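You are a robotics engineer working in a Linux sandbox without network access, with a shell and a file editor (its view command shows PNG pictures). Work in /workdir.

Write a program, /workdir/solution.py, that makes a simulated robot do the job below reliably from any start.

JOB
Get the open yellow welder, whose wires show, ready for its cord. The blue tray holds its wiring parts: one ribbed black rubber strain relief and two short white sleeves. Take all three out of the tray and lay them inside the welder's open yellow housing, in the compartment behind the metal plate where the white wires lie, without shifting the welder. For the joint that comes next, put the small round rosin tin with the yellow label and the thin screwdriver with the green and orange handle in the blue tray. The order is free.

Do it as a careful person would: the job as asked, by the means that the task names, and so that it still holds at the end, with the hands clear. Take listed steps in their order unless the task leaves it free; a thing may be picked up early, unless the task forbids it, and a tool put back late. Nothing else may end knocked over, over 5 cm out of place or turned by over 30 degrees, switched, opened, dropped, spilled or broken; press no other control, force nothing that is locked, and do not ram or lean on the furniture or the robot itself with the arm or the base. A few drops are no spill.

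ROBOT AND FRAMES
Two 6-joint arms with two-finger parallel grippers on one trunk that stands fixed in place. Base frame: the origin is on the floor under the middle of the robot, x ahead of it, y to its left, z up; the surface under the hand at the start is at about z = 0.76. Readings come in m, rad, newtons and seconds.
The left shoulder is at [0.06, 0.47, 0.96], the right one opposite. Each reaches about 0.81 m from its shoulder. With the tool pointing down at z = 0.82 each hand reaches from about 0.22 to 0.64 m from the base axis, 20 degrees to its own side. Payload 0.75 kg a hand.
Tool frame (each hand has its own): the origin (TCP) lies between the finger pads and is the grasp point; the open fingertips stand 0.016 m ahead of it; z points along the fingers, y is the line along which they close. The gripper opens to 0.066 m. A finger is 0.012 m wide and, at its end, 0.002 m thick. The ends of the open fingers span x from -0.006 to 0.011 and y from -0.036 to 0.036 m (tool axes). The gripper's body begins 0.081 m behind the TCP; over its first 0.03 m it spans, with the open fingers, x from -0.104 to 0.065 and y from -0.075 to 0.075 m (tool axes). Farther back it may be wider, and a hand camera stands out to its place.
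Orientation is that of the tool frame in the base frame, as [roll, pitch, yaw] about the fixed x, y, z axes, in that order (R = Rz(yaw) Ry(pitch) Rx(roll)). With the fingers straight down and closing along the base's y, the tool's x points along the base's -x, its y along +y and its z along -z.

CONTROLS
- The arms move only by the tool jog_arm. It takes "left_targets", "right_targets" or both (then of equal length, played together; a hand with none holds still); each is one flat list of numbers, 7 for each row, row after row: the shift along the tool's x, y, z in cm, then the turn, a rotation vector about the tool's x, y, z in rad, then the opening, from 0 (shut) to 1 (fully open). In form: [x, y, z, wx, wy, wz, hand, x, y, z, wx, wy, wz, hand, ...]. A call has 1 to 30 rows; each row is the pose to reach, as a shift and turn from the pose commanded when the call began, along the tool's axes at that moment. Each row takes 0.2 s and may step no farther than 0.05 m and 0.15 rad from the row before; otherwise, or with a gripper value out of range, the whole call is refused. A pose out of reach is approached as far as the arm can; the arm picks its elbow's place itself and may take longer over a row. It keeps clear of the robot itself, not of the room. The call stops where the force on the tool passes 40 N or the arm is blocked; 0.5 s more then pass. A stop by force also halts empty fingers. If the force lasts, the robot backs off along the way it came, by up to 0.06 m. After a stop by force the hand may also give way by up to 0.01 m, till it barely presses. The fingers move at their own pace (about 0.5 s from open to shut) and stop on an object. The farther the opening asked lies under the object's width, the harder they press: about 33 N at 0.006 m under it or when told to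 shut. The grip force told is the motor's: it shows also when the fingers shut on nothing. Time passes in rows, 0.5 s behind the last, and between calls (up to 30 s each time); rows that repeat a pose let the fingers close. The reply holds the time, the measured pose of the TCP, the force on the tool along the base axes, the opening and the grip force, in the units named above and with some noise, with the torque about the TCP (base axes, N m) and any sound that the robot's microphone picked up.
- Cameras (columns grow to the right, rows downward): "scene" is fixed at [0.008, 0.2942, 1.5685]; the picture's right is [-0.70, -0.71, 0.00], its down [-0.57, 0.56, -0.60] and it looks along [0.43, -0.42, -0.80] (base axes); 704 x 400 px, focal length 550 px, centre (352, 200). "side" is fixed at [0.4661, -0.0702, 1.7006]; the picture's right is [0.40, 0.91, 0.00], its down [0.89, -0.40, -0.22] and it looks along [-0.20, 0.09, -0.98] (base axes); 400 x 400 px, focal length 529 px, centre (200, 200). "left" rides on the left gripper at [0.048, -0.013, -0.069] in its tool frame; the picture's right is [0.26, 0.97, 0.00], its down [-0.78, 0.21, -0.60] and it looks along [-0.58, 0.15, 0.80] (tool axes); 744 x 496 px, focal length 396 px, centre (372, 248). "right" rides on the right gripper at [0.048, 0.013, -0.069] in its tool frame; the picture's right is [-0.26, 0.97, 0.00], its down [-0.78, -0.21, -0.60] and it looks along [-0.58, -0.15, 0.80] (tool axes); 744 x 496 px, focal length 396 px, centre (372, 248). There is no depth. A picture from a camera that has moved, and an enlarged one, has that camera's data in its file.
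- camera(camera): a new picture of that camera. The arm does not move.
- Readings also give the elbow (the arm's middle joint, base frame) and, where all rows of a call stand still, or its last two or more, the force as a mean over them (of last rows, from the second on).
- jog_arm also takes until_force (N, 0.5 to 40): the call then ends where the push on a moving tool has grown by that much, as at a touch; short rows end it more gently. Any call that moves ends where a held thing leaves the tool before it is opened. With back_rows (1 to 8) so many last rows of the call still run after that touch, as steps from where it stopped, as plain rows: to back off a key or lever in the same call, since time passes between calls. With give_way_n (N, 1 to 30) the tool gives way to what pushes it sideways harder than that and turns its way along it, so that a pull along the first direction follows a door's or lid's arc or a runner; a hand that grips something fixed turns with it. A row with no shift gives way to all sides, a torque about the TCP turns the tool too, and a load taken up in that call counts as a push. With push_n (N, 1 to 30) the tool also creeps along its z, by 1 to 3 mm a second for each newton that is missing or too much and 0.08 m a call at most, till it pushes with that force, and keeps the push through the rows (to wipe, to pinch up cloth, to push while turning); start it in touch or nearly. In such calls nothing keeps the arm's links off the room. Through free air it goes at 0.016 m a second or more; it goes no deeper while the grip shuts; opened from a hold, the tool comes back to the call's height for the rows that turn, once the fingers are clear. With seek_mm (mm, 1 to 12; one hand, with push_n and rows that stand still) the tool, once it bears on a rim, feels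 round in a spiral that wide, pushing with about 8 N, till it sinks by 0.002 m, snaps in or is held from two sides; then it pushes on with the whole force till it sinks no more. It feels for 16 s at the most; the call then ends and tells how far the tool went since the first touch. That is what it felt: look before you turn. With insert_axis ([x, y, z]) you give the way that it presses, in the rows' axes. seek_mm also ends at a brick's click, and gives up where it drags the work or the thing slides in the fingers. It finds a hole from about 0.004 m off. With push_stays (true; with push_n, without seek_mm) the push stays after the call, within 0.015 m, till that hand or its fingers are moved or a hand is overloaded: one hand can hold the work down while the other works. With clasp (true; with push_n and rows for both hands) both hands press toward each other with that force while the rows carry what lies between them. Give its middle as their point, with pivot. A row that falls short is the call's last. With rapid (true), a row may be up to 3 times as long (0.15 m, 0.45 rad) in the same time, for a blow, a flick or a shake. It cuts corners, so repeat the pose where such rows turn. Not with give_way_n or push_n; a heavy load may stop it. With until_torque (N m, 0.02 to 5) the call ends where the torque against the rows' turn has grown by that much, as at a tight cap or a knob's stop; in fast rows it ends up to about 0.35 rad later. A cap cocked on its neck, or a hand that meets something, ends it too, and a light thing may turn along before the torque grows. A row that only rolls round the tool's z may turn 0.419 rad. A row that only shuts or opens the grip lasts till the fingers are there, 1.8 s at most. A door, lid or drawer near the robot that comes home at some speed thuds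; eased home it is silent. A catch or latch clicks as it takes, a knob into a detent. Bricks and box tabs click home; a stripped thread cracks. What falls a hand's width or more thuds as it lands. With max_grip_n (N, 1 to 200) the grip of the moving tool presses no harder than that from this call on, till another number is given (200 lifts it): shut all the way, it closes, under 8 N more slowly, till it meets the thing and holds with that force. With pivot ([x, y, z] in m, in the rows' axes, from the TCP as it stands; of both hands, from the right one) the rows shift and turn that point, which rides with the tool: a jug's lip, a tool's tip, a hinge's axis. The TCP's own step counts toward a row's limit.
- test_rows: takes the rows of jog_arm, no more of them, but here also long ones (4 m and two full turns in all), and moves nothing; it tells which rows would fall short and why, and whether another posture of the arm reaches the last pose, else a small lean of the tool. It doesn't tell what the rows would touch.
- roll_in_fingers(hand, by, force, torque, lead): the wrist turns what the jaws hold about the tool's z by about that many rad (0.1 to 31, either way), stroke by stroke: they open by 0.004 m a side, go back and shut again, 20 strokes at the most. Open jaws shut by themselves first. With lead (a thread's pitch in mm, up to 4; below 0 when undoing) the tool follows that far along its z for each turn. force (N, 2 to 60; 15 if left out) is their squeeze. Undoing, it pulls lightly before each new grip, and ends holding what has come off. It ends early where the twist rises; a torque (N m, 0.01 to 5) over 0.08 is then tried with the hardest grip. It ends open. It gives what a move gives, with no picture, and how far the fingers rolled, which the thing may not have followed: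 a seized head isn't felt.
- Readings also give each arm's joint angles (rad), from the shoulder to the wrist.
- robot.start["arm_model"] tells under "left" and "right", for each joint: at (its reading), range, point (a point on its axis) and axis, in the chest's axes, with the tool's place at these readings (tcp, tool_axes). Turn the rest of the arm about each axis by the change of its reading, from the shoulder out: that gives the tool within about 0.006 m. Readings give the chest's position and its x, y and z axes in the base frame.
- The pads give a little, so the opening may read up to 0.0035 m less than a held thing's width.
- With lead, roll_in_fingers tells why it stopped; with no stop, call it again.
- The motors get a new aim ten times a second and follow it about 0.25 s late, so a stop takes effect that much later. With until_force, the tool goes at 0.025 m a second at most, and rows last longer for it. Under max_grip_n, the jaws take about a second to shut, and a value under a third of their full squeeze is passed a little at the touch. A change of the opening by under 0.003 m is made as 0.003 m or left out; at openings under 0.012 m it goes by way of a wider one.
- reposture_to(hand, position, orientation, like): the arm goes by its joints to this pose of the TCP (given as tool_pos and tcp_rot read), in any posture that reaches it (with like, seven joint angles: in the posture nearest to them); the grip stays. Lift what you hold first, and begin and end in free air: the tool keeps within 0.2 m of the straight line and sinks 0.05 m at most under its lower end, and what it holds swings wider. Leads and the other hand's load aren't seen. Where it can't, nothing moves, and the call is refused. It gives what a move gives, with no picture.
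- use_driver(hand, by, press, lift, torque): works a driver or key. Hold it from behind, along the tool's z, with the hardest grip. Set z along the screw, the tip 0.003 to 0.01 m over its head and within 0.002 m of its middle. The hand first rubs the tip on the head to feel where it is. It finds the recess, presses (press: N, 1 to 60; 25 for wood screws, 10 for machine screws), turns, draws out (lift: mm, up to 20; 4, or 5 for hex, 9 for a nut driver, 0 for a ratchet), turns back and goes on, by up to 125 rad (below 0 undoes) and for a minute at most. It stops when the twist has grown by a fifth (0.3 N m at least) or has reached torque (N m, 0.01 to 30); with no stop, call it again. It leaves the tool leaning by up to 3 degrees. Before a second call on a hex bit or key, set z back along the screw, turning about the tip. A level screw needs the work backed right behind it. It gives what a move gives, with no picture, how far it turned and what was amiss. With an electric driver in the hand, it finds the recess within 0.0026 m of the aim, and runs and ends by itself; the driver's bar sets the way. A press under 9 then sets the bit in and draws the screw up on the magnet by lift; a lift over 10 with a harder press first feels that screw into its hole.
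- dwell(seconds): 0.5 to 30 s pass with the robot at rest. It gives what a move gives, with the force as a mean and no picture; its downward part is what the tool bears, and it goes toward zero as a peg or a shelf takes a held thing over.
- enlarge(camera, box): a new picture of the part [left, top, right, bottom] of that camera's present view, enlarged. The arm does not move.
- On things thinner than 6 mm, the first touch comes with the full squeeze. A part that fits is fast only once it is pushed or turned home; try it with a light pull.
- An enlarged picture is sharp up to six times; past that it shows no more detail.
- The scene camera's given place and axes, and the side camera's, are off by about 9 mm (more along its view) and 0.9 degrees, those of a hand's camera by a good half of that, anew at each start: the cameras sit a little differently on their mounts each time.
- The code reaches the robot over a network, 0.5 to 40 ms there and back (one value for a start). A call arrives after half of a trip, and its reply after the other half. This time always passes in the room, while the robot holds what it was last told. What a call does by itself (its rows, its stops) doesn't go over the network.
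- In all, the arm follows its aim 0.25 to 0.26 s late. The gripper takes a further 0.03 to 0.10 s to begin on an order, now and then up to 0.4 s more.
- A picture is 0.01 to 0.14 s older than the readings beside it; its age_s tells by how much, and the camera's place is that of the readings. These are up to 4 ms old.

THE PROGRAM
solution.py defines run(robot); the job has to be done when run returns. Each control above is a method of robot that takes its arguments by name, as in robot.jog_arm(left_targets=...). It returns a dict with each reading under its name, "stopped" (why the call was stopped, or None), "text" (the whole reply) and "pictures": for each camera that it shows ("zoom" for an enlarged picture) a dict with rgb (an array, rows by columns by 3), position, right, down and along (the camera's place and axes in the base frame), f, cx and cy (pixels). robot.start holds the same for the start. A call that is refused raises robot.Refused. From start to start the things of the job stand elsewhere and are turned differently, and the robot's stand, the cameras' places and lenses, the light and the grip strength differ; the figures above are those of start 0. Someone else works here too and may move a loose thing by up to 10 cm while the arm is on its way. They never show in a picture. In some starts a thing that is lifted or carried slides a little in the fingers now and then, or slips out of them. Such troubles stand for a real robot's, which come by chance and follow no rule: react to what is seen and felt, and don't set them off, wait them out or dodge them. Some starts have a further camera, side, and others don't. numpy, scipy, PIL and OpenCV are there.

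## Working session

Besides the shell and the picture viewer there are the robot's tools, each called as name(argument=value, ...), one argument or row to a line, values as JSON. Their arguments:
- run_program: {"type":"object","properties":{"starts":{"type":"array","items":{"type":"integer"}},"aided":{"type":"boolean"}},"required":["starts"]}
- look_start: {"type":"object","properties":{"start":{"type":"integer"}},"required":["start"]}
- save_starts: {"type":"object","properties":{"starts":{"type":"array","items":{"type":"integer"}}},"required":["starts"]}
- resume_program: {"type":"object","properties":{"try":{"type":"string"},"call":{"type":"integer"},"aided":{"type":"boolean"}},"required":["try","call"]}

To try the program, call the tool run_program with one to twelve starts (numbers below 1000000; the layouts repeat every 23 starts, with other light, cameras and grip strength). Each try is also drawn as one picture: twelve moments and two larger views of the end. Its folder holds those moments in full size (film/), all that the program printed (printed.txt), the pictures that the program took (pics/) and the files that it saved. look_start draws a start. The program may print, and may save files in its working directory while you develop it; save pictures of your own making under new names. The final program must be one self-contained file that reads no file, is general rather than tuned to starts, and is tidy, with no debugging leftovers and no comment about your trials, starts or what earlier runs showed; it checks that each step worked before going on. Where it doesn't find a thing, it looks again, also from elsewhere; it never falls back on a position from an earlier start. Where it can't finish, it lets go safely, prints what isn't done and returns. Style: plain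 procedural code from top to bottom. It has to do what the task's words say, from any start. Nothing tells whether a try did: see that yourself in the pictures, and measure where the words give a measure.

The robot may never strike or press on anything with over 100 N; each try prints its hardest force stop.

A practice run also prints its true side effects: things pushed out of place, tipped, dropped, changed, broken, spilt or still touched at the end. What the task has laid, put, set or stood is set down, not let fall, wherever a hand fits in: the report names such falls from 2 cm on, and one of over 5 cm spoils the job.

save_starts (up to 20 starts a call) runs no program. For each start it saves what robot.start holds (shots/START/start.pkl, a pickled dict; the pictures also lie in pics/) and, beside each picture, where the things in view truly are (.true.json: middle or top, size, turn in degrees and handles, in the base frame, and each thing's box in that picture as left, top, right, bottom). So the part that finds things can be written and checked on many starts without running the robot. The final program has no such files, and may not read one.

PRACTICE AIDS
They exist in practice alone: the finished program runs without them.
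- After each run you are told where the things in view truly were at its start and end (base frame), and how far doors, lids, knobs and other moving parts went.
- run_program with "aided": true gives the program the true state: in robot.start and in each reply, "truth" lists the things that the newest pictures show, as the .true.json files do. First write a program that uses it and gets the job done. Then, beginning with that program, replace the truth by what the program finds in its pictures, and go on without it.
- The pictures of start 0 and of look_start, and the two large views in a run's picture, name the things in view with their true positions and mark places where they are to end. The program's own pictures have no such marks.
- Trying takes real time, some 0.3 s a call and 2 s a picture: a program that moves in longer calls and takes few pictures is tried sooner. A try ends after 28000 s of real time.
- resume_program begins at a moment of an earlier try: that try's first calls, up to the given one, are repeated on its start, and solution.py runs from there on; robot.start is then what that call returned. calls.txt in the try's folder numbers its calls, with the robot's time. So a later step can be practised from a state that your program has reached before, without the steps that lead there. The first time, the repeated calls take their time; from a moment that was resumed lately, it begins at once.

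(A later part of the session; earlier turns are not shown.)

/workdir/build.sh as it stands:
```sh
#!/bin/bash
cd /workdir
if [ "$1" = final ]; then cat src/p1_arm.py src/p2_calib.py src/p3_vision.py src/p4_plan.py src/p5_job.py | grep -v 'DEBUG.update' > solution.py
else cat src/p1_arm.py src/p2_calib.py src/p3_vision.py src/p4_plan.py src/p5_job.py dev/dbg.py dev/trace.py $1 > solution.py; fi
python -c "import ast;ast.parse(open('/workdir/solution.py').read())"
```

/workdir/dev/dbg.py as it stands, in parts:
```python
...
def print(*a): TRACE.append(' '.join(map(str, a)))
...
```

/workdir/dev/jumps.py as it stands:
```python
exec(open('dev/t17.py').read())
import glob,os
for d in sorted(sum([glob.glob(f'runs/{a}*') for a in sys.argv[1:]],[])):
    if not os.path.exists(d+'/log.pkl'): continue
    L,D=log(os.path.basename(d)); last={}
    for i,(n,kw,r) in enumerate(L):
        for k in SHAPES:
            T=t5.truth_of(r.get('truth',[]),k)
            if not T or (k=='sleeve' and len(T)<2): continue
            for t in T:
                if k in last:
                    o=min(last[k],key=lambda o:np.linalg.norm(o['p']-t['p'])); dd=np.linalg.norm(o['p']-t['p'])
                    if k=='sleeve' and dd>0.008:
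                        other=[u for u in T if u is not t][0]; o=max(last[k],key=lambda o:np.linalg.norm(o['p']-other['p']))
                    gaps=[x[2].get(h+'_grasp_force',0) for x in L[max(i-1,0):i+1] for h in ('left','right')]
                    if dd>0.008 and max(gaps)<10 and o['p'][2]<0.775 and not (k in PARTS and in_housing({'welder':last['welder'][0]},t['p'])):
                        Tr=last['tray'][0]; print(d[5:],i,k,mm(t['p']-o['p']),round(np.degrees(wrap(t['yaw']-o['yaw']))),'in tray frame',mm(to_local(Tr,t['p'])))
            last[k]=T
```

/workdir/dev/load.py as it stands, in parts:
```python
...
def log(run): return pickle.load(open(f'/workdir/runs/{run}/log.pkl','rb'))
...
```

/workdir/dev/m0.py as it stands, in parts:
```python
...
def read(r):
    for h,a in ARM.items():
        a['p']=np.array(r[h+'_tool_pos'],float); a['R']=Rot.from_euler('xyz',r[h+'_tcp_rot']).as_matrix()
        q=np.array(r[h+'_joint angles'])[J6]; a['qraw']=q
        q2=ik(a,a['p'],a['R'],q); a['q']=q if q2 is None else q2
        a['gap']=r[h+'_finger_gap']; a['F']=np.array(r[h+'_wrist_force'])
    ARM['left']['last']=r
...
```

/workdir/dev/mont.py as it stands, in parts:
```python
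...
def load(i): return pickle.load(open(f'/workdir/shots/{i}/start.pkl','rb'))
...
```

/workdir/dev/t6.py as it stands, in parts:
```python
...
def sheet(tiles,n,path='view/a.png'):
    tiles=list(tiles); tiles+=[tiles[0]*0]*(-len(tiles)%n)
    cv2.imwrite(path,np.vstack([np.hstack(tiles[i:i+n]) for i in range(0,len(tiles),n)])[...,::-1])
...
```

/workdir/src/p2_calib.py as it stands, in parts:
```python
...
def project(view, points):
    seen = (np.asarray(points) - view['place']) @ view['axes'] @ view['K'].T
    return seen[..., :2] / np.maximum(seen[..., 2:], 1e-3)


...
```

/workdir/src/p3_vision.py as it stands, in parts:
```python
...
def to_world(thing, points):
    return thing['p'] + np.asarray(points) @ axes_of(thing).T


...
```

```bash
cd /workdir && cat src/p5_job.py; cat dev/dbg.py dev/trace.py
```

```text
# ---------------------------------------------------------------- looking

def look(robot, arm, targets, turn=0.0, distance=0.24):
    """Close pictures of places on the table from two sides, beginning with the nearer side."""
    yaws = sorted(arm['side'] * (np.array([-1.7, 1.1]) + turn), key=lambda yaw: -np.vdot(pointing_down(yaw), arm['R']))
    poses = [viewing_pose(arm, np.r_[target[:2], TABLE + 0.015], distance, yaw)
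             for yaw, order in zip(yaws, (-1, 1)) for target in targets[::order]]
    return [snap(robot, arm) for pose in poses if pose is not None and travel(robot, arm, *pose)]


def arm_near(robot, arms, p):
    """The arm on the side of this place, with the other one cleared out of its way."""
    arm, other = arms if p[1] > -0.06 else arms[::-1]
    park(robot, other)
    return arm


def track(world, kind, views, centre, span):
    """Updates the pose of one of the large things. False if the views do not show it."""
    found = [locate(world[kind], views, world)] if kind in world else []
    if not found or not is_seen(found[0]) or np.linalg.norm((found[0]['p'] - world[kind]['p'])[:2]) > 0.012:
        found = find(kind, views, world, np.r_[centre[:2], TABLE], span)
    if found:
        world[kind] = found[0]
    return bool(found)


def search(robot, arms, world, kind):
    """Looks for one of the large things where it was last, then over the whole work area."""
    places = [np.array([x, y, TABLE]) for y in (0.1, 0.3, -0.1, -0.3) for x in (0.33, 0.5)]
    if kind in world:
        places = sorted(places + [world[kind]['p']], key=lambda place: np.linalg.norm(place - world[kind]['p']))
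    for place in places:
        for _ in range(2):
            if not track(world, kind, look(robot, arm_near(robot, arms, place), [place]), place, 0.15):
                break
            if np.linalg.norm((world[kind]['p'] - place)[:2]) < 0.04:
                return True
            place = world[kind]['p']
    return False


def inspect(robot, arms, world, turn):
    """Fresh pictures of the tray and the welder, whose poses they update."""
    for _ in range(3):
        places = [world['tray']['p'], world['welder']['p']]
        views = look(robot, arm_near(robot, arms, places[1]), places, turn)
        for kind in ('tray', 'welder'):
            if not track(world, kind, views, world[kind]['p'], 0.15):
                search(robot, arms, world, kind)
        if np.abs(np.array(places) - [world['tray']['p'], world['welder']['p']]).max() < 0.03:
            break
    return views


def lost_parts(robot, arms, world, kinds):
    """Looks on the table around the tray and the welder for wiring parts of these kinds."""
    middle = (world['tray']['p'] + world['welder']['p']) / 2
    for offset in ([0, -0.08, 0], [0, 0.08, 0], [0.1, -0.08, 0], [0, -0.2, 0], [0, 0.2, 0]):
        views = look(robot, arm_near(robot, arms, middle + offset), [middle + offset], 0.5)
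        for part in [part for kind in kinds for part in parts_on_table(views, world, kind, middle + offset)]:
            close = look(robot, arm_near(robot, arms, part['p']), [part['p']], 0.0, 0.2)
            found = parts_on_table(close, world, part['kind'], part['p'])
            if found:
                return found[:1]
    return []


# ---------------------------------------------------------------- picking up and setting down

def holds_something(arm):
    return arm['gap_asked'] == 0 and arm['gap'] > 0.0012


def hover(robot, arm, p, R, height):
    """Comes to rest at this height straight over p."""
    spot = np.r_[p[:2], height]
    if not travel(robot, arm, spot + 0.012 * UP, R, height + 0.012 if holds_something(arm) else TABLE + 0.085):
        return False
    shift(robot, arm, spot + 0.005 * UP)
    home_in(robot, arm, spot)
    return np.linalg.norm(arm['p'] - spot) < 0.012


def lower(robot, arm, p, free=True):
    """Sinks to p in short stages, each of which corrects the one before, until something bears the tool."""
    stalls = 0
    while arm['p'][2] > p[2] + 0.0006 and stalls < 2:
        left = arm['p'][2] - p[2]
        stage = left if left < 0.005 else (left - 0.003) / np.ceil((left - 0.003) / 0.009)
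        shift(robot, arm, p + (left - stage) * UP, 0.004, free or left > 0.008)
        stalls += arm['p'][2] - p[2] > left - 0.3 * stage


def withdraw(robot, arm):
    """Draws the fingers back along their own length, and up."""
    shift(robot, arm, arm['p'] - 0.02 * arm['R'][:, 2], 0.005, free=False)
    rise(robot, arm, TABLE + 0.085)


def still_there(thing, view):
    now = fit(thing, [view])
    along, across, _ = np.abs(to_local(thing, now['p']))
    turned = SHAPES[thing['kind']]['period'] and abs(wrap(now['yaw'] - thing['yaw'])) > 0.2
    return now['match'] > 0.6 * thing['match'] and along < 0.006 and across < 0.004 and not turned


def pick_up(robot, arm, world, thing, grasp):
    """Grips and lifts a thing. Returns how it is held, or None with the hand empty and clear.

    A last picture shows whether the thing is still there, unless two looks have agreed on that already.
    """
    if not np.isfinite(grasp['cost']):
        return None
    low = thing['kind'] == 'sleeve'
    p, before = grasp['p'] - low * arm['deeper'] * UP, world.get('last tried')
    world['last tried'] = thing
    set_gap(robot, arm, grasp['gap'])
    if not hover(robot, arm, p - grasp['way'], grasp['R'], max(TABLE + 0.035, p[2] + 0.02)):
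        return None
    if not still_there(thing, snap(robot, arm)) and (before is None or np.linalg.norm(thing['p'] - before['p']) > 0.003):
        return None
    lower(robot, arm, p - grasp['way'], free=not low)
    if grasp['way'].any():
        shift(robot, arm, p, 0.004, free=False)
    if arm['p'][2] < grasp['p'][2] + 0.004:
        pose = arm['p'], arm['R']
        set_gap(robot, arm, 0.0)
        if holds_something(arm) and 0.0003 < grasp['width'] - arm['gap'] < 0.007:
            shift(robot, arm, np.r_[arm['p'][:2], CARRY_HEIGHTS[thing['kind']]], free=False)
            if holds_something(arm):
                return held_by(thing, *pose, grasp['across'], arm['gap'] + PAD_GIVE)
        elif low and not holds_something(arm):
            arm['deeper'] = min(arm['deeper'] + 0.001, 0.003)
        set_gap(robot, arm, grasp['gap'])
    withdraw(robot, arm)
    return None


def set_down(robot, arm, world, held, plan):
    """Lays the held thing down as planned or, failing that, where it was. Returns its place, or None if it was lost."""
    for plan in (plan, held['back']):
        start = plan['p'] - plan['way']
        if np.isfinite(plan['cost']) and hover(robot, arm, start, plan['R'], CARRY_HEIGHTS[held['kind']]):
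            break
    thing = None
    if holds_something(arm):
        lower(robot, arm, start, free=plan['way'].any())
        for share in (0.5, 1.0) if plan['way'].any() else ():
            shift(robot, arm, start + share * plan['way'], 0.004)
    if holds_something(arm):
        thing = let_go_at(held, world, arm['p'], arm['R'])
    set_gap(robot, arm, held['release'])
    withdraw(robot, arm)
    return thing


# ---------------------------------------------------------------- the job

CARRY_HEIGHTS = {'sleeve': TABLE + 0.04, 'strain relief': TABLE + 0.044, 'tin': TABLE + 0.038, 'screwdriver': TABLE + 0.048}


def move_part(robot, arms, world, parts):
    """Takes the handiest of the loose parts to the compartment, or first to a better place in the tray."""
    arm = arm_near(robot, arms, parts[0]['p'])
    grasps = [plan_grasp(arm, part, world, parts[:i] + parts[i + 1:]) for i, part in enumerate(parts)]
    i = np.argmin([grasp['cost'] + 10 * (part['kind'] != 'sleeve') for part, grasp in zip(parts, grasps)])
    part, others = parts[i], parts[:i] + parts[i + 1:]
    held = pick_up(robot, arm, world, part, grasps[i])
    if held is None:
        return None
    plan = plan_compartment(arm, held, world) if held['across'] else None
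    if plan is None or plan['cost'] > (100 if in_tray(world, part['p'], 0.025) else 20):
        plan = plan_tray(arm, held, world, others)
    return set_down(robot, arm, world, held, plan)


def lay_parts(robot, arms, world):
    """Lays the wiring parts in the welder's compartment. Returns the kinds of those that are not there."""
    laid, turn = dict.fromkeys(PARTS, 0), 0.0
    for attempt in range(16):
        views = inspect(robot, arms, world, turn)
        parts, inside = parts_in_tray(views, world), []
        for part in parts_in_housing(views, world):
            (inside if in_compartment(world, part['p']) else parts).append(part)
        for kind, count in PARTS.items():
            laid[kind] = min(max(laid[kind], sum(part['kind'] == kind for part in inside)),
                             max(count - sum(part['kind'] == kind for part in parts), 0))
        missing = [kind for kind in PARTS if laid[kind] < PARTS[kind]]
        if not missing:
            break
        if not parts and not turn:
            turn = 0.6
            continue
        parts, turn = parts or lost_parts(robot, arms, world, missing), 0.0
        if not parts:
            break
        part = move_part(robot, arms, world, parts)
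        if part is not None and in_compartment(world, part['p']):
            laid[part['kind']] += 1
    return missing


def is_stowed(world, kind):
    thing = world[kind]
    if kind == 'tin':
        return in_tray(world, thing['p'], 0.026)
    handle = to_world(thing, [-0.055, 0, 0])
    return in_tray(world, thing['p'], 0.003) and in_tray(world, handle) and handle[2] < TABLE + 0.021


def stow(robot, arms, world, kind):
    """Puts the tin or the screwdriver in the tray. True once it is seen there."""
    for attempt in range(7):
        if not search(robot, arms, world, kind):
            return False
        arm = arm_near(robot, arms, world[kind]['p'])
        if not track(world, 'tray', look(robot, arm, [world['tray']['p']]), world['tray']['p'], 0.15):
            search(robot, arms, world, 'tray')
        if is_stowed(world, kind):
            return True
        held = pick_up(robot, arm, world, world[kind], plan_grasp(arm, world[kind], world, [])) if attempt < 6 else None
        if held is not None:
            world[kind] = set_down(robot, arm, world, held, plan_tray(arm, held, world, [])) or world[kind]
    return False


def get_ready(robot, arms):
    """Calibrates the arms and finds the large things. Returns them by kind."""
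    views, world = [], {}
    for arm in arms:
        park(robot, arm)
    for turn in (0.0, 0.25):
        for arm in arms:
            views += survey(robot, arm, turn)
        if calibrate(arms, views):
            break
    for arm in arms:
        arm['cast'] = colour_cast([view for view in views if view['arm'] is arm])
    for kind in ('tray', 'welder', 'tin', 'screwdriver'):
        if not track(world, kind, views, WORK_AREA.mean(0), 0.5):
            search(robot, arms, world, kind)
    return world


def run(robot):
    arms = [make_arm(robot.start, hand) for hand in ('left', 'right')]
    world = get_ready(robot, arms)
    undone = [f'the {kind} was not found' for kind in ('tray', 'welder') if kind not in world]
    if not undone:
        undone += [f'a {kind} is not in the welder' for kind in lay_parts(robot, arms, world)]
        undone += [f'the {kind} is not in the tray' for kind in ('tin', 'screwdriver') if not stow(robot, arms, world, kind)]
    for arm in arms:
        park(robot, arm)
    print('Not done: ' + '; '.join(undone) + '.' if undone else 'Done.')


import pickle, time, traceback
np.set_printoptions(precision=4, suppress=True, linewidth=220)
DEBUG = {}
LOG = []; SPY = []; LAST = {}
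class Spy:
    def __init__(s, robot):
        SPY.append(s); s.r = robot; s.start = robot.start; s.Refused = robot.Refused; s.truth = robot.start.get('truth'); LOG.append(('start', {}, robot.start))
    def __getattr__(s, name):
        f = getattr(s.r, name)
        def call(**kw):
            out = f(**kw); LOG.append((name, kw, out))
            if 'truth' in out:
                s.truth = out['truth']
                for t in s.truth:
                    if t['name'] in ('parts tray', 'open welder'):
                        v = np.r_[np.array(t['centre'])[:2] * 1e3, t['yaw']]; o = LAST.setdefault(t['name'], v)
                        if np.abs(v - o).max() > 1.1: print('   ## call', len(LOG) - 1, t['name'], 'moved', (v - o).round().tolist()); LAST[t['name']] = v
            if name == 'jog_arm':
                extra = [x[:110] for x in out['text'].split('\n') if not x.startswith(('left_', 'right_', 'chest', 'time', 'left joints', 'right joints', 'stops so far'))]
                if extra: print('!! call', len(LOG) - 1, extra)
            return out
        return call
def true_thing(robot, name, k=0):
    return [x for x in robot.truth if x['name'] == name][k]
_run = run
import builtins
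TRACE = []
def print(*a): TRACE.append(' '.join(map(str, a)))
def run(robot):
    try: _run(Spy(robot))
    except Exception: print(traceback.format_exc()); builtins.print(traceback.format_exc()[-600:])
    finally:
        open('trace.txt', 'w').write('\n'.join(TRACE) + '\n')
        builtins.print('\n'.join(x[:150] for x in TRACE if not x.startswith('[') or 'FAILED' in x or 'LOST' in x)[-700:])
        pickle.dump((LOG, DEBUG), open('log.pkl', 'wb'))


# ---- development tracing
def mm(x): return (np.array(x)*1e3).round(1).tolist()
NAMES={'tray':'parts tray','welder':'open welder','tin':'rosin tin','screwdriver':'small screwdriver','sleeve':'insulating sleeve','strain relief':'spare strain relief'}
def _truth(kind):
    out=[]
    for t in (SPY[0].truth or []):
        if t['name']==NAMES[kind]:
            p=np.array(t['centre']); y=np.radians(t['yaw'])
            if kind=='welder': y+=np.pi/2; p=p+rot([0,0,y])@[0.027,-0.0275,0]
            if kind in('welder','tray'): p[2]=TABLE
            if kind=='tin': p[2]-=0.01
            out.append(thing_at(kind,p,y))
    return out
def _err(f):
    T=_truth(f['kind'])
    s=f"{f['kind'][:6]} m{f.get('match',0):.2f}"
    if not T: return s+f" at{mm(f['p'])}"
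    t=min(T,key=lambda t:np.linalg.norm(t['p']-f['p'])); per=SHAPES[f['kind']]['period']
    return s+f" e{mm(f['p']-t['p'])} {np.degrees(wrap(f['yaw']-t['yaw'],per or 1e-9)):.0f}"
def _eul(R): r,p,y=Rotation.from_matrix(R).as_euler('xyz'); return np.array([wrap(y+np.pi),p,-wrap(r+np.pi)]).round(2).tolist()
def _wrap(name,after):
    f=globals()[name]
    def g(*a,**k):
        r=f(*a,**k); s=after(r,*a,**k)
        if s: print(f'[{len(LOG)-1}]',name,s)
        return r
    globals()[name]=g
def _keep(v,*a): DEBUG.setdefault('snaps',[]).append((len(LOG)-1,{k:x for k,x in v.items() if k!='colours'}))
_wrap('snap',_keep)
_wrap('calibrate',lambda r,arms,views:(DEBUG.update(arms=arms),f"{r} {len(views)} min good {DEBUG['good'].min():.0f}")[1])
_wrap('track',lambda r,world,kind,*a:(DEBUG.update(world=world),f"{r} "+(_err(world[kind]) if kind in world else kind))[1])
for _n in ('parts_in_tray','parts_in_housing','parts_on_table'): _wrap(_n,lambda r,views,world,*a:' | '.join(_err(p)+(' IN' if in_compartment(world,p['p']) else '') for p in r) or 'none')
_wrap('hover',lambda r,robot,arm,p,R,h:f"{r} {mm(arm['p']-np.r_[p[:2],h])} R{_eul(R)} dR{np.degrees(rotvec(R.T@arm['R'])).round(1).tolist()} gap {arm['gap']}")
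_wrap('lower',lambda r,robot,arm,p,**k:f"{mm(arm['p']-p)} gap {arm['gap']}")
_wrap('pick_up',lambda r,robot,arm,world,thing,*a:f"{thing['kind']} "+(f"centre {mm(r['centre'])} gap {arm['gap']}" if r else 'FAILED'))
_wrap('plan_compartment',lambda r,arm,held,world,*a:f"cost {r['cost']:.1f} at {mm(to_local(world['welder'],r['p']+r['R']@held['centre']))}" if 'p' in r else 'inf')
_wrap('plan_tray',lambda r,arm,held,world,*a:f"cost {r['cost']:.1f} at {mm(to_local(world['tray'],r['p']+r['R']@held['centre']))}")
_wrap('set_down',lambda r,robot,arm,world,held,plan,*a:(f"{mm(to_local(world['welder' if r['kind'] in PARTS else 'tray'],r['p']))}" if r else 'LOST'))
_fit=fit
def fit(thing,views,*a,**k):
    r=_fit(thing,views,*a,**k)
    import sys
    if sys._getframe(1).f_code.co_name=='still_there': print(f'[{len(LOG)-1}]   hover fit',_err(r),'moved',mm(r['p']-thing['p']),'seen',round(r['seen'],2))
    return r

def _truth_all():
    return {(t['name'],i):np.array(t['centre']) for n in NAMES.values() for i,t in enumerate([t for t in SPY[0].truth or [] if t['name']==n])}
```

```bash
cd /workdir && ./build.sh && cat dev/sum.py dev/t17.py && ls runs | tail -15
```

```text
"""summary of aided runs: final places, jumps"""
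import sys; sys.path.insert(0,'dev')
import t5,glob,os
from load import *
globals().update(ns(('p1_arm','p2_calib','p3_vision','p4_plan','p5_job')))
for d in sorted(sum([glob.glob(f'runs/{a}*') for a in sys.argv[1:]],[]),key=lambda d:(d[5:8],int(d.split('start')[1]))):
    run=os.path.basename(d); L,D=log(run); last={}; first={}
    for n,kw,r in L:
        for k in ('tray','welder','tin','screwdriver','strain relief','sleeve'):
            T=t5.truth_of(r.get('truth',[]),k)
            if T and (k!='sleeve' or len(T)==2): last[k]=T; first.setdefault(k,T)
    W,Tr=last['welder'][0],last['tray'][0]; mm=lambda v:(np.array(v)*1e3).round().astype(int).tolist()
    tr=open(d+'/trace.txt').read()
    print(run,len(L),'W',mm(W['p']-first['welder'][0]['p'])[:2],round(np.degrees(wrap(W['yaw']-first['welder'][0]['yaw']))),'T',mm(Tr['p']-first['tray'][0]['p'])[:2],
      'R',mm(to_local(W,last['strain relief'][0]['p'])),'S',[mm(to_local(W,s['p'])) for s in last['sleeve']],'tin',mm(to_local(Tr,last['tin'][0]['p'])),'sd',mm(to_local(Tr,last['screwdriver'][0]['p'])),'F',tr.count('FAILED'),'L',tr.count('LOST'),tr.strip().split('\n')[-1][:60])
import sys,time; sys.path.insert(0,'dev')
import t5
from load import *
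globals().update(ns(('p1_arm','p2_calib','p3_vision','p4_plan','p5_job')))
from t6 import tile,sheet
def eul(R): r,p,y=Rotation.from_matrix(R).as_euler('xyz'); return np.array([wrap(y+np.pi),p,-wrap(r+np.pi)]).round(2)
def state(L,i):
    last={}
    for n,kw,r in L[:i+1]:
        for k in SHAPES:
            T=t5.truth_of(r.get('truth',[]),k)
            if T and (k!='sleeve' or len(T)==2): last[k]=T
    return last
mm=lambda v:(np.array(v)*1e3).round(1).tolist()
016_start3
016_start4
017_start3
018_start3
019_start3
020_start3
021_start3
022_start3
023_start1
023_start5
023_start6
023_start7
023_start8
023_start9
024_start8
```

View /workdir/start0/pics/000_left.png

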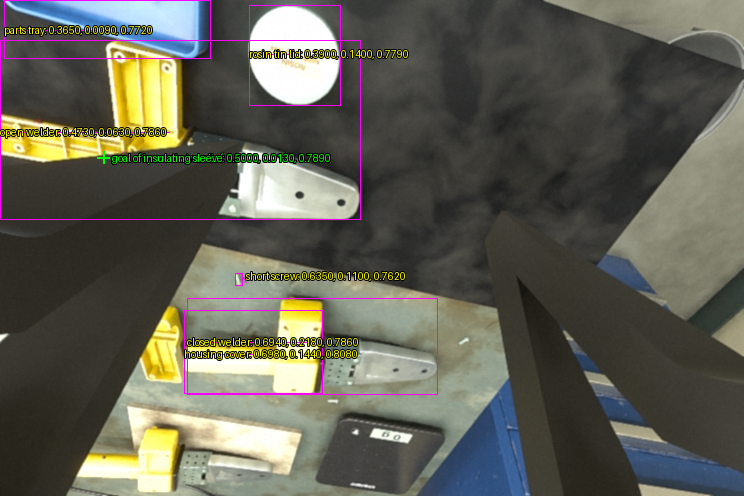

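run_program(
  starts=[7,9,1,8],
  aided=true,
)

```text
start 7: the program ran to its end; ended at 466 s after 257 calls; force stops 0; side effects: none; picture: runs/025_start7/film.png
truly, at the start (base frame, m): spare strain relief middle [0.393, 0.106, 0.772], turned 90.0 degrees; open welder middle [0.522, 0.114, 0.786], turned -90.0 degrees; insulating sleeve middle [0.393, 0.076, 0.766], turned -180.0 degrees; insulating sleeve middle [0.393, 0.051, 0.766], turned -180.0 degrees; rosin tin middle [0.44, 0.19, 0.77], turned -90.0 degrees; parts tray middle [0.398, 0.077, 0.772], turned 90.0 degrees; small screwdriver middle [0.429, -0.329, 0.766], turned -157.0 degrees; rosin tin lid middle [0.44, 0.19, 0.779], turned -90.0 degrees; short screw middle [0.685, 0.16, 0.762], turned 20.0 degrees; heater plate middle [0.697, -0.159, 0.771], turned -92.0 degrees; housing cover middle [0.748, 0.194, 0.808], turned -86.0 degrees
truly, at the end (base frame, m): spare strain relief middle [0.539, 0.097, 0.776], turned 0.0 degrees; open welder middle [0.522, 0.114, 0.786], turned -90.0 degrees; insulating sleeve middle [0.544, 0.08, 0.772], turned -166.0 degrees; insulating sleeve middle [0.544, 0.104, 0.769], turned 178.0 degrees; rosin tin middle [0.394, 0.095, 0.774], turned -24.0 degrees; parts tray middle [0.399, 0.08, 0.772], turned 90.0 degrees; small screwdriver middle [0.433, 0.096, 0.781], turned 87.0 degrees; rosin tin lid middle [0.394, 0.095, 0.783], turned -24.0 degrees
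truly, parts that move: pliers handle turns from 0 (shut) to 28 (open) degrees: 0 at the start, 0 to 0 on the way, 0 at the end
   ## call 59 parts tray moved [0.0, -2.0, 0.0]
   ## call 60 parts tray moved [-1.0, 2.0, 0.0]
   ## call 63 parts tray moved [0.0, 4.0, 0.0]
   ## call 140 parts tray moved [2.0, -1.0, 0.0]
Done.

start 9: the program ran to its end; ended at 442 s after 248 calls; force stops 0; side effects: none; picture: runs/025_start9/film.png
truly, at the start (base frame, m): spare strain relief middle [0.32, 0.03, 0.772], turned -90.0 degrees; open welder middle [0.423, 0.113, 0.786], turned -90.0 degrees; insulating sleeve middle [0.32, 0.06, 0.766], turned 0.0 degrees; insulating sleeve middle [0.32, 0.085, 0.766], turned 0.0 degrees; rosin tin middle [0.34, 0.19, 0.77], turned -90.0 degrees; parts tray middle [0.315, 0.059, 0.772], turned -90.0 degrees; small screwdriver middle [0.451, -0.158, 0.766], turned 50.0 degrees; rosin tin lid middle [0.34, 0.19, 0.779], turned -90.0 degrees; short screw middle [0.585, 0.16, 0.762], turned 20.0 degrees; heater plate middle [0.597, -0.159, 0.771], turned -92.0 degrees
truly, at the end (base frame, m): spare strain relief middle [0.44, 0.089, 0.776], turned 9.0 degrees; open welder middle [0.423, 0.113, 0.786], turned -90.0 degrees; insulating sleeve middle [0.44, 0.098, 0.77], turned 168.0 degrees; insulating sleeve middle [0.443, 0.102, 0.769], turned -12.0 degrees; rosin tin middle [0.31, 0.08, 0.774], turned -77.0 degrees; parts tray middle [0.316, 0.063, 0.772], turned -90.0 degrees; small screwdriver middle [0.349, 0.078, 0.78], turned 80.0 degrees; rosin tin lid middle [0.31, 0.08, 0.783], turned -77.0 degrees; heater plate middle [0.597, -0.159, 0.771], turned -92.0 degrees; long-nose pliers middle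 [0.664, -0.367, 0.766], turned -35.0 degrees; housing cover middle [0.648, 0.194, 0.808], turned -86.0 degrees; pliers handle middle [0.66, -0.33, 0.766], turned to 0.0 degrees (shut 0.0, open 28.0); closed welder middle [0.644, 0.268, 0.786], turned -86.0 degrees
truly, parts that move: pliers handle turns from 0 (shut) to 28 (open) degrees: 0 at the start, 0 to 0 on the way, 0 at the end
   ## call 57 parts tray moved [0.0, -2.0, 0.0]
   ## call 60 parts tray moved [1.0, 7.0, 0.0]
Done.

start 1: the program ran to its end; ended at 450 s after 250 calls; force stops 0; side effects: none; picture: runs/025_start1/film.png
truly, at the start (base frame, m): spare strain relief middle [0.37, -0.02, 0.772], turned -90.0 degrees; open welder middle [0.539, 0.06, 0.786], turned -89.0 degrees; insulating sleeve middle [0.37, 0.01, 0.766], turned 0.0 degrees; insulating sleeve middle [0.37, 0.035, 0.766], turned 0.0 degrees; rosin tin middle [0.39, 0.14, 0.77], turned -90.0 degrees; parts tray middle [0.365, 0.009, 0.772], turned -90.0 degrees; small screwdriver middle [0.461, -0.286, 0.766], turned -23.0 degrees; rosin tin lid middle [0.39, 0.14, 0.779], turned -90.0 degrees; short screw middle [0.635, 0.11, 0.762], turned 20.0 degrees; housing cover middle [0.698, 0.144, 0.808], turned -86.0 degrees
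truly, at the end (base frame, m): spare strain relief middle [0.548, 0.045, 0.777], turned -5.0 degrees; open welder middle [0.538, 0.06, 0.786], turned -90.0 degrees; insulating sleeve middle [0.562, 0.051, 0.768], turned 179.0 degrees; insulating sleeve middle [0.557, 0.028, 0.772], turned 3.0 degrees; rosin tin middle [0.359, 0.03, 0.774], turned -114.0 degrees; parts tray middle [0.364, 0.013, 0.772], turned -90.0 degrees; small screwdriver middle [0.395, 0.028, 0.78], turned 80.0 degrees; rosin tin lid middle [0.359, 0.03, 0.783], turned -114.0 degrees; heater plate middle [0.647, -0.209, 0.771], turned -92.0 degrees
truly, parts that move: pliers handle turns from 0 (shut) to 28 (open) degrees: 0 at the start, 0 to 0 on the way, 0 at the end
   ## call 95 parts tray moved [-1.0, 4.0, 0.0]
Done.

start 8: the program ran to its end; ended at 456 s after 249 calls; force stops 0; side effects: none; picture: runs/025_start8/film.png
truly, at the start (base frame, m): spare strain relief middle [0.32, 0.03, 0.772], turned -90.0 degrees; open welder middle [0.422, 0.114, 0.786], turned -90.0 degrees; insulating sleeve middle [0.32, 0.06, 0.766], turned 0.0 degrees; insulating sleeve middle [0.32, 0.085, 0.766], turned 0.0 degrees; rosin tin middle [0.34, 0.19, 0.77], turned -90.0 degrees; parts tray middle [0.315, 0.059, 0.772], turned -90.0 degrees; small screwdriver middle [0.379, -0.173, 0.766], turned -101.0 degrees; rosin tin lid middle [0.34, 0.19, 0.779], turned -90.0 degrees; short screw middle [0.585, 0.16, 0.762], turned 20.0 degrees; housing cover middle [0.648, 0.194, 0.808], turned -86.0 degrees; closed welder middle [0.644, 0.268, 0.786], turned -86.0 degrees; short screw middle [0.61, 0.44, 0.762], turned 160.0 degrees
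truly, at the end (base frame, m): spare strain relief middle [0.439, 0.097, 0.775], turned 6.0 degrees; open welder middle [0.422, 0.114, 0.786], turned -90.0 degrees; insulating sleeve middle [0.438, 0.104, 0.77], turned -2.0 degrees; insulating sleeve middle [0.443, 0.081, 0.772], turned 18.0 degrees; rosin tin middle [0.309, 0.081, 0.774], turned -95.0 degrees; parts tray middle [0.316, 0.064, 0.772], turned -90.0 degrees; small screwdriver middle [0.345, 0.08, 0.78], turned 85.0 degrees; rosin tin lid middle [0.309, 0.081, 0.783], turned -95.0 degrees; short screw middle [0.61, 0.44, 0.762], turned 160.0 degrees; heater plate middle [0.597, -0.159, 0.771], turned -92.0 degrees; long-nose pliers middle [0.664, -0.366, 0.766], turned -35.0 degrees; housing cover middle [0.648, 0.194, 0.808], turned -86.0 degrees; closed welder middle [0.644, 0.268, 0.786], turned -86.0 degrees; pliers handle middle [0.66, -0.33, 0.766], turned to 0.0 degrees (shut 0.0, open 28.0)
truly, parts that move: pliers handle turns from 0 (shut) to 28 (open) degrees: 0 at the start, 0 to 0 on the way, 0 at the end
   ## call 61 parts tray moved [0.0, 6.0, 0.0]
Done.
```

```bash
cd /workdir && python dev/sum.py 025; python dev/jumps.py 025; cat runs/025_start7/trace.txt | cut -c1-170
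```

```text
025_start1 251 W [-1, 0] -1 T [-1, 4] R [-17, 12, 17] S [[-3, 18, 8], [-8, -5, 12]] tin [-17, -5, 4] sd [-15, 31, 20] F 0 L 0 Done.
025_start7 258 W [0, 0] 0 T [1, 3] R [-10, 10, 16] S [[-5, -7, 12], [-5, 17, 9]] tin [15, 5, 4] sd [16, -34, 21] F 0 L 0 Done.
025_start8 250 W [0, 0] 0 T [1, 5] R [-10, 10, 15] S [[-11, 17, 10], [-6, -6, 12]] tin [-17, -7, 4] sd [-16, 29, 20] F 0 L 0 Done.
025_start9 249 W [0, 0] 0 T [1, 4] R [-10, 3, 16] S [[-10, 12, 10], [-7, 16, 9]] tin [-17, -6, 4] sd [-15, 33, 20] F 0 L 0 Done.
025_start7 142 strain relief [-1.0, 2.0, 30.0] 0 in tray frame [31.0, 0.0, 41.0]
025_start7 229 screwdriver [7.0, -9.0, 0.0] 17 in tray frame [-418.0, -37.0, 6.0]
[38] calibrate True 16 min good 19
[38] track True tray m0.93 e[-4.2, -1.5, 0.0] 0
[38] track True welder m0.72 e[-3.5, -2.2, 0.0] 0
[38] track True tin m0.82 e[-4.2, -1.5, 0.0] -0
[38] track True screwd m0.76 e[-3.5, -1.5, 1.0] -2
[46] track True tray m0.91 e[-3.7, -1.0, 0.0] 0
[46] track True welder m0.66 e[-3.5, -2.0, 0.0] 0
[46] parts_in_tray sleeve m0.73 e[-5.1, -2.6, 0.3] 3 | sleeve m0.69 e[-4.8, -2.4, 0.3] 1 | strain m0.67 e[-5.0, -2.7, -0.7] -180
[46] parts_in_housing none
[52] hover True [-0.2, -0.9, 2.8] R[0.04, 0.5, -0.0] dR[-0.2, 0.5, -0.3] gap 0.0168
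[53]   hover fit sleeve m0.76 e[-3.2, -2.4, 0.3] 1 moved [1.9, 0.2, 0.0] seen 1.0
   ## call 59 parts tray moved [0.0, -2.0, 0.0]
   ## call 60 parts tray moved [-1.0, 2.0, 0.0]
[61] lower [-0.2, -0.2, 1.5] gap 0.0168
   ## call 63 parts tray moved [0.0, 4.0, 0.0]
[65] pick_up sleeve centre [-1.4, 0.0, 2.1] gap 0.003
[65] plan_compartment cost 5.9 at [-12.0, 2.0, 24.3]
[68] hover True [0.3, -0.2, 5.2] R[0.01, 0.6, -0.0] dR[0.1, 0.1, 0.1] gap 0.003
[72] lower [-0.4, -0.8, 0.4] gap 0.003
[78] set_down [-12.0, 1.2, 12.1]
[87] track True tray m0.93 e[-3.5, -2.2, 0.0] -0
[87] track True welder m0.63 e[-3.5, -1.7, 0.0] 0
[87] parts_in_tray sleeve m0.68 e[-3.8, -2.0, 0.3] 1 | strain m0.66 e[-5.0, -1.5, 0.3] -180
[87] parts_in_housing sleeve m0.59 e[-4.0, -1.8, 0.9] -3 IN
[93] hover True [-0.4, 0.2, 2.0] R[0.27, 0.5, -0.0] dR[-1.1, 0.4, 0.2] gap 0.0171
[94]   hover fit sleeve m0.82 e[-2.4, -2.4, 0.3] 1 moved [1.4, -0.4, 0.0] seen 1.0
[101] lower [-0.4, -1.0, 1.8] gap 0.0171
[105] pick_up sleeve centre [-1.6, 0.0, 2.6] gap 0.003
[105] plan_compartment cost 5.5 at [-12.0, 2.0, 23.3]
[108] hover True [-0.4, 0.9, 4.8] R[0.01, 0.5, -0.0] dR[-0.2, 0.2, 0.1] gap 0.003
[112] lower [-1.0, 1.7, -2.5] gap 0.003
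[118] set_down [-12.1, 0.5, 12.1]
[127] track True tray m0.94 e[-4.0, -1.5, 0.0] -0
[127] track True welder m0.61 e[-3.5, -1.7, 0.0] 0
[127] parts_in_tray strain m0.64 e[-4.5, -1.0, 0.3] -178
[127] parts_in_housing sleeve m0.62 e[-2.7, -1.5, 0.6] 6 IN | sleeve m0.57 e[-4.2, -2.5, 0.9] -10 IN
[132] hover True [-0.8, -0.7, 7.6] R[1.39, 0.6, -0.2] dR[-0.4, -0.3, -0.1] gap 0.0201
[133]   hover fit strain m0.63 e[-4.7, 1.5, 0.3] -180 moved [-0.2, 2.5, 0.0] seen 1.0
[138] lower [-1.0, 1.2, -1.0] gap 0.0201
   ## call 140 parts tray moved [2.0, -1.0, 0.0]
[142] pick_up strain relief centre [-12.6, 0.0, 8.2] gap 0.0078
[142] plan_compartment cost 4.8 at [-9.0, 4.0, 23.5]
[146] hover True [0.3, -0.2, 7.0] R[0.01, 0.3, -0.0] dR[-0.2, 0.2, -0.0] gap 0.0078
[149] lower [-0.2, -0.0, 0.4] gap 0.0078
[155] set_down [-8.7, 4.8, 16.6]
[164] track True tray m0.95 e[-4.0, -1.5, 0.0] -0
[164] track True welder m0.63 e[-3.5, -1.5, 0.0] 1
[164] parts_in_tray none
[164] parts_in_housing sleeve m0.57 e[-3.1, -1.5, 1.0] 3 IN | strain m0.70 e[-1.2, -0.8, -0.9] -178 IN
[168] track True tin m0.86 e[-4.7, -2.0, 0.0] -0
[172] track True tray m0.98 e[-5.0, -2.0, 0.0] -0
[175] hover True [0.3, 0.0, 7.1] R[-0.79, 0.15, -0.0] dR[-0.2, 0.5, 0.2] gap 0.066
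[176]   hover fit tin m0.78 e[-5.7, -1.7, 0.0] -0 moved [-1.0, 0.3, 0.0] seen 1.0
[181] lower [0.2, -1.0, 0.1] gap 0.066
[186] pick_up tin centre [1.3, -0.0, 5.1] gap 0.0627
[186] plan_tray cost 4.0 at [16.0, 6.0, 4.3]
[189] hover True [-0.1, 0.5, 4.6] R[0.3, 0.12, -0.0] dR[-0.6, 0.4, 0.3] gap 0.0627
[194] lower [0.3, -0.9, 0.0] gap 0.0627
[198] set_down [15.3, 5.9, 3.8]
[203] track True tin m0.89 e[-5.4, -2.2, -0.2] -0
[207] track True tray m0.72 e[-4.5, -2.7, 0.0] -0
[212] track True screwd m0.85 e[-4.0, -1.5, 1.0] -0
[216] track True tray m0.75 e[-4.5, -1.7, 0.0] -0
[216] plan_tray cost 14.2 at [11.0, -22.0, 41.8]
[216] plan_tray cost 23.4 at [11.0, -26.0, 30.6]
[221] hover True [-0.1, -0.4, 5.5] R[-2.49, -0.2, -0.0] dR[0.2, -0.5, -0.4] gap 0.0279
[222]   hover fit screwd m0.77 e[-6.5, -2.5, 1.0] -0 moved [-2.5, -1.0, 0.0] seen 1.0
[227] lower [2.6, 0.5, -0.4] gap 0.0279
[231] pick_up screwdriver centre [-34.5, -0.0, -7.8] gap 0.0126
[231] plan_tray cost 13.5 at [11.0, -26.0, 38.1]
[235] hover True [0.6, -0.8, 3.0] R[1.57, 0.3, -0.2] dR[0.3, 0.7, 0.1] gap 0.0123
[242] lower [0.3, -0.4, -1.3] gap 0.0123
[246] set_down [11.3, -26.2, 10.8]
[252] track True screwd m0.68 e[-4.1, -3.4, 0.8] 0
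[256] track True tray m0.65 e[-4.5, -1.2, 0.0] -0
Done.
```

View /workdir/runs/025_start7/film.png

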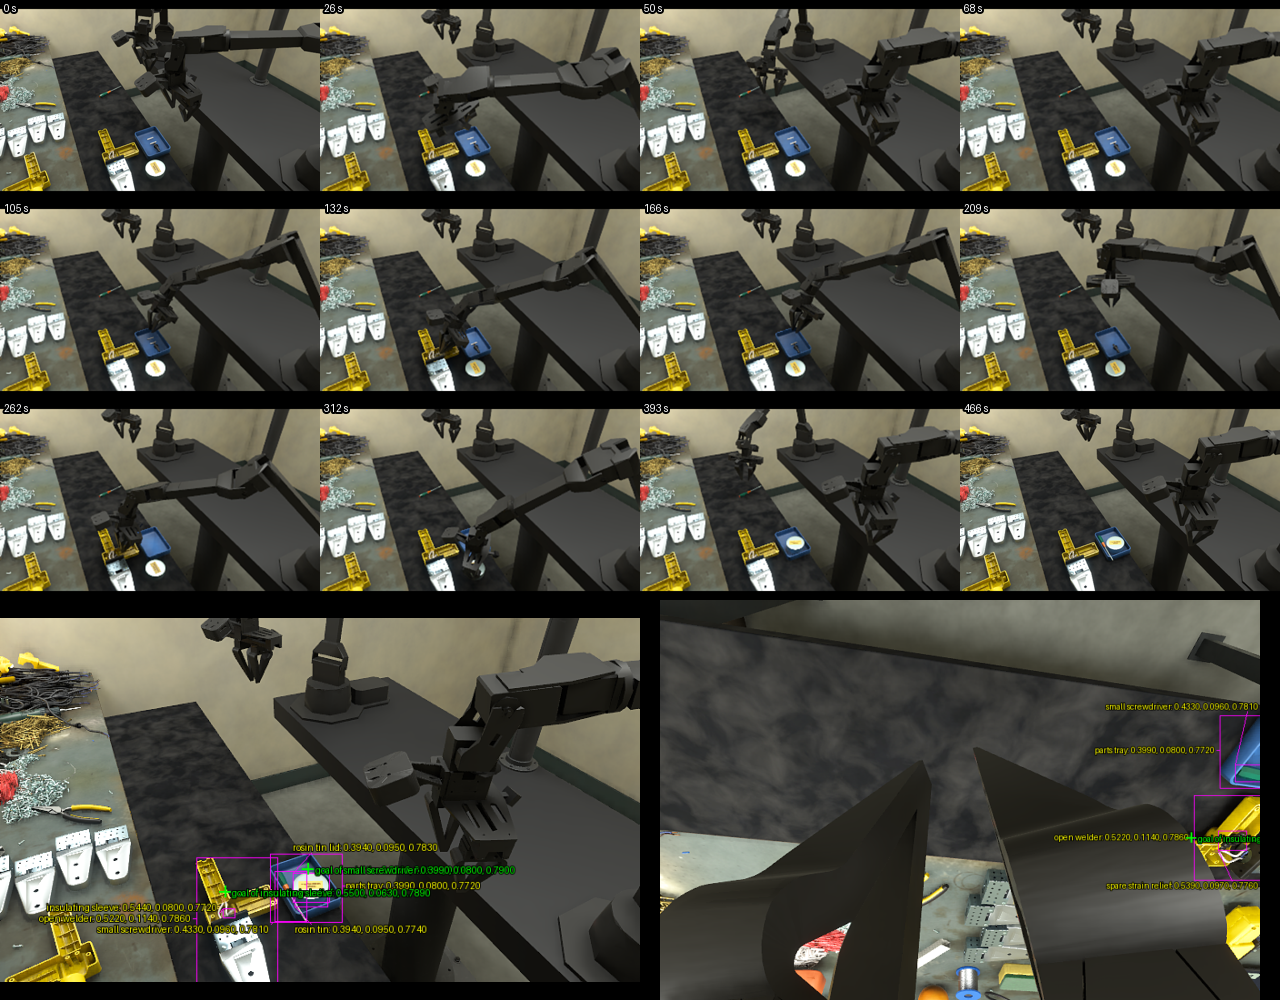

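```bash
cd /workdir && ls shots/0 shots/0/pics; python - <<'E'
import json,glob
for f in sorted(glob.glob('shots/0/pics/*.true.json'))[:4]:
    d=json.load(open(f)); print(f, type(d))
    for t in (d if isinstance(d,list) else d.get('things',d)):
        if any(k in json.dumps(t) for k in('goal','welder','tray')): print('  ',t)
E
ls dev view | head -80
```

```text
shots/0:
pics
start.pkl

shots/0/pics:
000_left.json
000_left.png
000_left.true.json
000_right.json
000_right.png
000_right.true.json
000_scene.json
000_scene.png
000_scene.true.json
000_side.json
000_side.png
000_side.true.json
shots/0/pics/000_left.true.json <class 'dict'>
   {'name': 'open welder', 'centre': [0.473, 0.063, 0.786], 'size': [0.301, 0.121, 0.052], 'yaw': -90.0, 'tilt': 7, 'foot_top_z': [0.742, 0.829], 'box': [0, 40, 360, 219]}
   {'name': 'parts tray', 'centre': [0.365, 0.009, 0.772], 'size': [0.13, 0.09, 0.025], 'yaw': -90.0, 'tilt': 0, 'foot_top_z': [0.76, 0.785], 'box': [4, 0, 210, 58]}
   {'name': 'closed welder', 'centre': [0.694, 0.218, 0.786], 'size': [0.301, 0.121, 0.052], 'yaw': -86.0, 'tilt': 7, 'foot_top_z': [0.742, 0.829], 'box': [187, 298, 437, 394]}
shots/0/pics/000_right.true.json <class 'dict'>
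   {'name': 'open welder', 'centre': [0.473, 0.063, 0.786], 'size': [0.301, 0.121, 0.052], 'yaw': -90.0, 'tilt': 7, 'foot_top_z': [0.742, 0.829], 'box': [582, 15, 744, 150]}
   {'name': 'parts tray', 'centre': [0.365, 0.009, 0.772], 'size': [0.13, 0.09, 0.025], 'yaw': -90.0, 'tilt': 0, 'foot_top_z': [0.76, 0.785]}
   {'name': 'closed welder', 'centre': [0.694, 0.218, 0.786], 'size': [0.301, 0.121, 0.052], 'yaw': -86.0, 'tilt': 7, 'foot_top_z': [0.742, 0.829]}
shots/0/pics/000_scene.true.json <class 'dict'>
   {'name': 'open welder', 'centre': [0.473, 0.063, 0.786], 'size': [0.301, 0.121, 0.052], 'yaw': -90.0, 'tilt': 7, 'foot_top_z': [0.742, 0.829], 'box': [161, 184, 307, 309]}
   {'name': 'parts tray', 'centre': [0.365, 0.009, 0.772], 'size': [0.13, 0.09, 0.025], 'yaw': -90.0, 'tilt': 0, 'foot_top_z': [0.76, 0.785], 'box': [269, 235, 359, 318]}
   {'name': 'closed welder', 'centre': [0.694, 0.218, 0.786], 'size': [0.301, 0.121, 0.052], 'yaw': -86.0, 'tilt': 7, 'foot_top_z': [0.742, 0.829], 'box': [8, 204, 80, 287]}
shots/0/pics/000_side.true.json <class 'dict'>
   {'name': 'open welder', 'centre': [0.473, 0.063, 0.786], 'size': [0.301, 0.121, 0.052], 'yaw': -90.0, 'tilt': 7, 'foot_top_z': [0.742, 0.829], 'box': [194, 257, 356, 347]}
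   {'name': 'parts tray', 'centre': [0.365, 0.009, 0.772], 'size': [0.13, 0.09, 0.025], 'yaw': -90.0, 'tilt': 0, 'foot_top_z': [0.76, 0.785], 'box': [173, 207, 259, 281]}
   {'name': 'closed welder', 'centre': [0.694, 0.218, 0.786], 'size': [0.301, 0.121, 0.052], 'yaw': -86.0, 'tilt': 7, 'foot_top_z': [0.742, 0.829], 'box': [365, 343, 391, 400]}
dev:
Z.npy
align.py
align2.py
align3.py
base.py
dbg.py
e1.py
e2.py
e3.py
e4.py
e5.py
e6.py
e7.py
e8.py
e9.py
hist.py
jumps.py
kin.py
lib0.py
lib1.py
load.py
m0.py
mont.py
plot.py
sfm.py
sum.py
sweep.py
t1.py
t10.py
t11.py
t12.py
t13.py
t14.py
t15.py
t16.py
t17.py
t2.py
t3.py
t4.py
t5.py
t6.py
t7.py
t8.py
t9.py
trace.py
x1.py
x2.py

view:
a.png
b.png
scene_a.png
scene_b.png
scene_c.png
```

```bash
cd /workdir && ls runs/025_start7 runs/025_start7/film; ls runs/025_start7/pics | head -60; cat dev/load.py dev/t6.py | head -80
```

```text
runs/025_start7:
calls.txt
film
film.png
log.pkl
pics
printed.txt
solution.py
trace.txt

runs/025_start7/film:
00_0s.png
01_26s.png
02_50s.png
03_68s.png
04_105s.png
05_132s.png
06_166s.png
07_209s.png
08_262s.png
09_312s.png
10_393s.png
11_466s.png
000_left.json
000_left.png
000_right.json
000_right.png
000_scene.json
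000_scene.png
000_side.json
000_side.png
007_left.json
007_left.png
010_left.json
010_left.png
012_left.json
012_left.png
015_left.json
015_left.png
017_left.json
017_left.png
020_left.json
020_left.png
022_left.json
022_left.png
025_left.json
025_left.png
029_right.json
029_right.png
032_right.json
032_right.png
034_right.json
034_right.png
037_right.json
037_right.png
039_right.json
039_right.png
042_right.json
042_right.png
044_right.json
044_right.png
047_right.json
047_right.png
052_left.json
052_left.png
054_left.json
054_left.png
057_left.json
057_left.png
059_left.json
059_left.png
068_left.json
068_left.png
101_left.json
101_left.png
104_left.json
104_left.png
106_left.json
106_left.png
109_left.json
109_left.png
117_left.json
117_left.png
import pickle, sys, numpy as np
np.set_printoptions(precision=4, suppress=True, linewidth=220)
def ns(parts=('p1_arm','p2_calib')):
    g={'DEBUG':{}}
    for p in parts: exec(compile(open(f'/workdir/src/{p}.py').read(),p,'exec'),g)
    return g
def log(run): return pickle.load(open(f'/workdir/runs/{run}/log.pkl','rb'))
def replay(g,L):
    """yield (i, hand, list of joint commands, motors after, reply)"""
    arms={h:g['make_arm'](L[0][2],h) for h in ('left','right')}
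    from scipy.spatial.transform import Rotation
    out=[]
    for i,(n,kw,r) in enumerate(L):
        if n=='reposture_to':
            a=arms[kw['hand']]; a['command']=np.array(kw['like'])[g['JOINTS']]; g['take_readings'](a,r)
        if n=='jog_arm':
            for h,a in arms.items():
                if h+'_targets' not in kw: continue
                p0,R0,_=g['forward'](a,a['command']); q=a['command']; Q=[]; m0=a['motors'].copy(); c0=a['command'].copy()
                for row in np.array(kw[h+'_targets']).reshape(-1,7):
                    R1=R0@g['rot'](row[3:6]); q2=g['inverse'](a,p0+R0@(row[:3]/100-g['TIP'])+R1@g['TIP'],R1,q); q=q if q2 is None else q2; Q.append(q)
                g['take_readings'](a,r); a['command']=a['motors'].copy() if r['stopped'] else q
                out.append(dict(i=i,hand=h,Q=np.array(Q),c0=c0,m0=m0,m=a['motors'].copy(),r=r))
    return out

def table(run,lo,hi):
    g=ns(); L,D=log(run)
    for e in replay(g,L):
        if lo<=e['i']<=hi:
            h=e['hand']; print(e['i'],h[0],len(e['Q']),'dcmd',((e['Q'][-1]-e['c0'])*1e3).round().astype(int),'dmot',((e['m']-e['m0'])*1e3).round().astype(int),'lag',((e['Q'][-1]-e['m'])*1e3).round().astype(int), 'F',e['r'][h+'_wrist_force'], round(e['m'][2],2), e['r'][h+'_finger_gap'])
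import sys; sys.path.insert(0,'dev')
from t5 import *
def tile(th,v,size=330,margin=20,gamma=0.8):
    P=np.vstack([project(v,to_world(th,p)) for _,p in SHAPES[th['kind']]['pieces']]); c=(P.min(0)+P.max(0))/2; h=np.ptp(P,axis=0).max()/2+margin; Z=size/2/h
    M=np.array([[Z,0,size/2-Z*c[0]],[0,Z,size/2-Z*c[1]]]); t=cv2.warpAffine(v['rgb'],M,(size,size),flags=cv2.INTER_CUBIC); t=(255*(t/255)**gamma).astype(np.uint8)
    for _,p in SHAPES[th['kind']]['pieces']:
        u=project(v,to_world(th,p))@M[:,:2].T+M[:,2]
        cv2.polylines(t,[cv2.convexHull((u*16).astype(np.int32))],True,(255,0,0),1,cv2.LINE_AA,4)
    return t
def sheet(tiles,n,path='view/a.png'):
    tiles=list(tiles); tiles+=[tiles[0]*0]*(-len(tiles)%n)
    cv2.imwrite(path,np.vstack([np.hstack(tiles[i:i+n]) for i in range(0,len(tiles),n)])[...,::-1])
if __name__=='__main__':
  tiles=[]
  for run in ['008_start1','008_start5','008_start7']:
    L,D=log(run); V=D['views']; T=L[0][2]['truth']
    for a in D['arms']: a['cast']=colour_cast([v for v in V if v['arm'] is a])
    w=fit(truth_of(T,'welder')[0],V)
    print(run,[(i,err(fit(w,[v]),T)) for i,v in enumerate(V) if fit(w,[v])['seen']>0.95])
    ok=[v for v in V if fit(w,[v])['seen']>0.9]; ok.sort(key=lambda v:np.linalg.norm(v['place']-w['p']))
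    tiles+=[tile(w,v,380) for v in ok[:3]]
  sheet(tiles,3)
```

```bash
cd /workdir && cat > dev/t18.py <<'E'
exec(open('dev/t17.py').read())
L,D=log('025_start7')
snaps=D['snaps']
W=D['world']['welder']
tiles=[]
for lo,hi in((39,46),(156,164)):
  for i,v in snaps:
    if lo<=i<=hi:
        c=project(v,to_world(W,[-0.01,-0.02,0.02])); 
        if not(100<c[0]<650 and 60<c[1]<400): continue
        size=640; h=140; Z=size/2/h
        M=np.array([[Z,0,size/2-Z*c[0]],[0,Z,size/2-Z*c[1]]]); t=cv2.warpAffine(v['rgb'],M,(size,size),flags=cv2.INTER_CUBIC)
        for q,col in (([0,-0.0225,0.029],(0,255,0)),([0,0,0.029],(255,0,0))):
            u=project(v,to_world(W,q))@M[:,:2].T+M[:,2]; cv2.drawMarker(t,tuple(u.astype(int).tolist()),col,cv2.MARKER_CROSS,14,2)
        tiles.append(t)
print(len(tiles)); sheet([tiles[0],tiles[1],tiles[-2],tiles[-1]],2)
E
python dev/t18.py
```

```text
8
```

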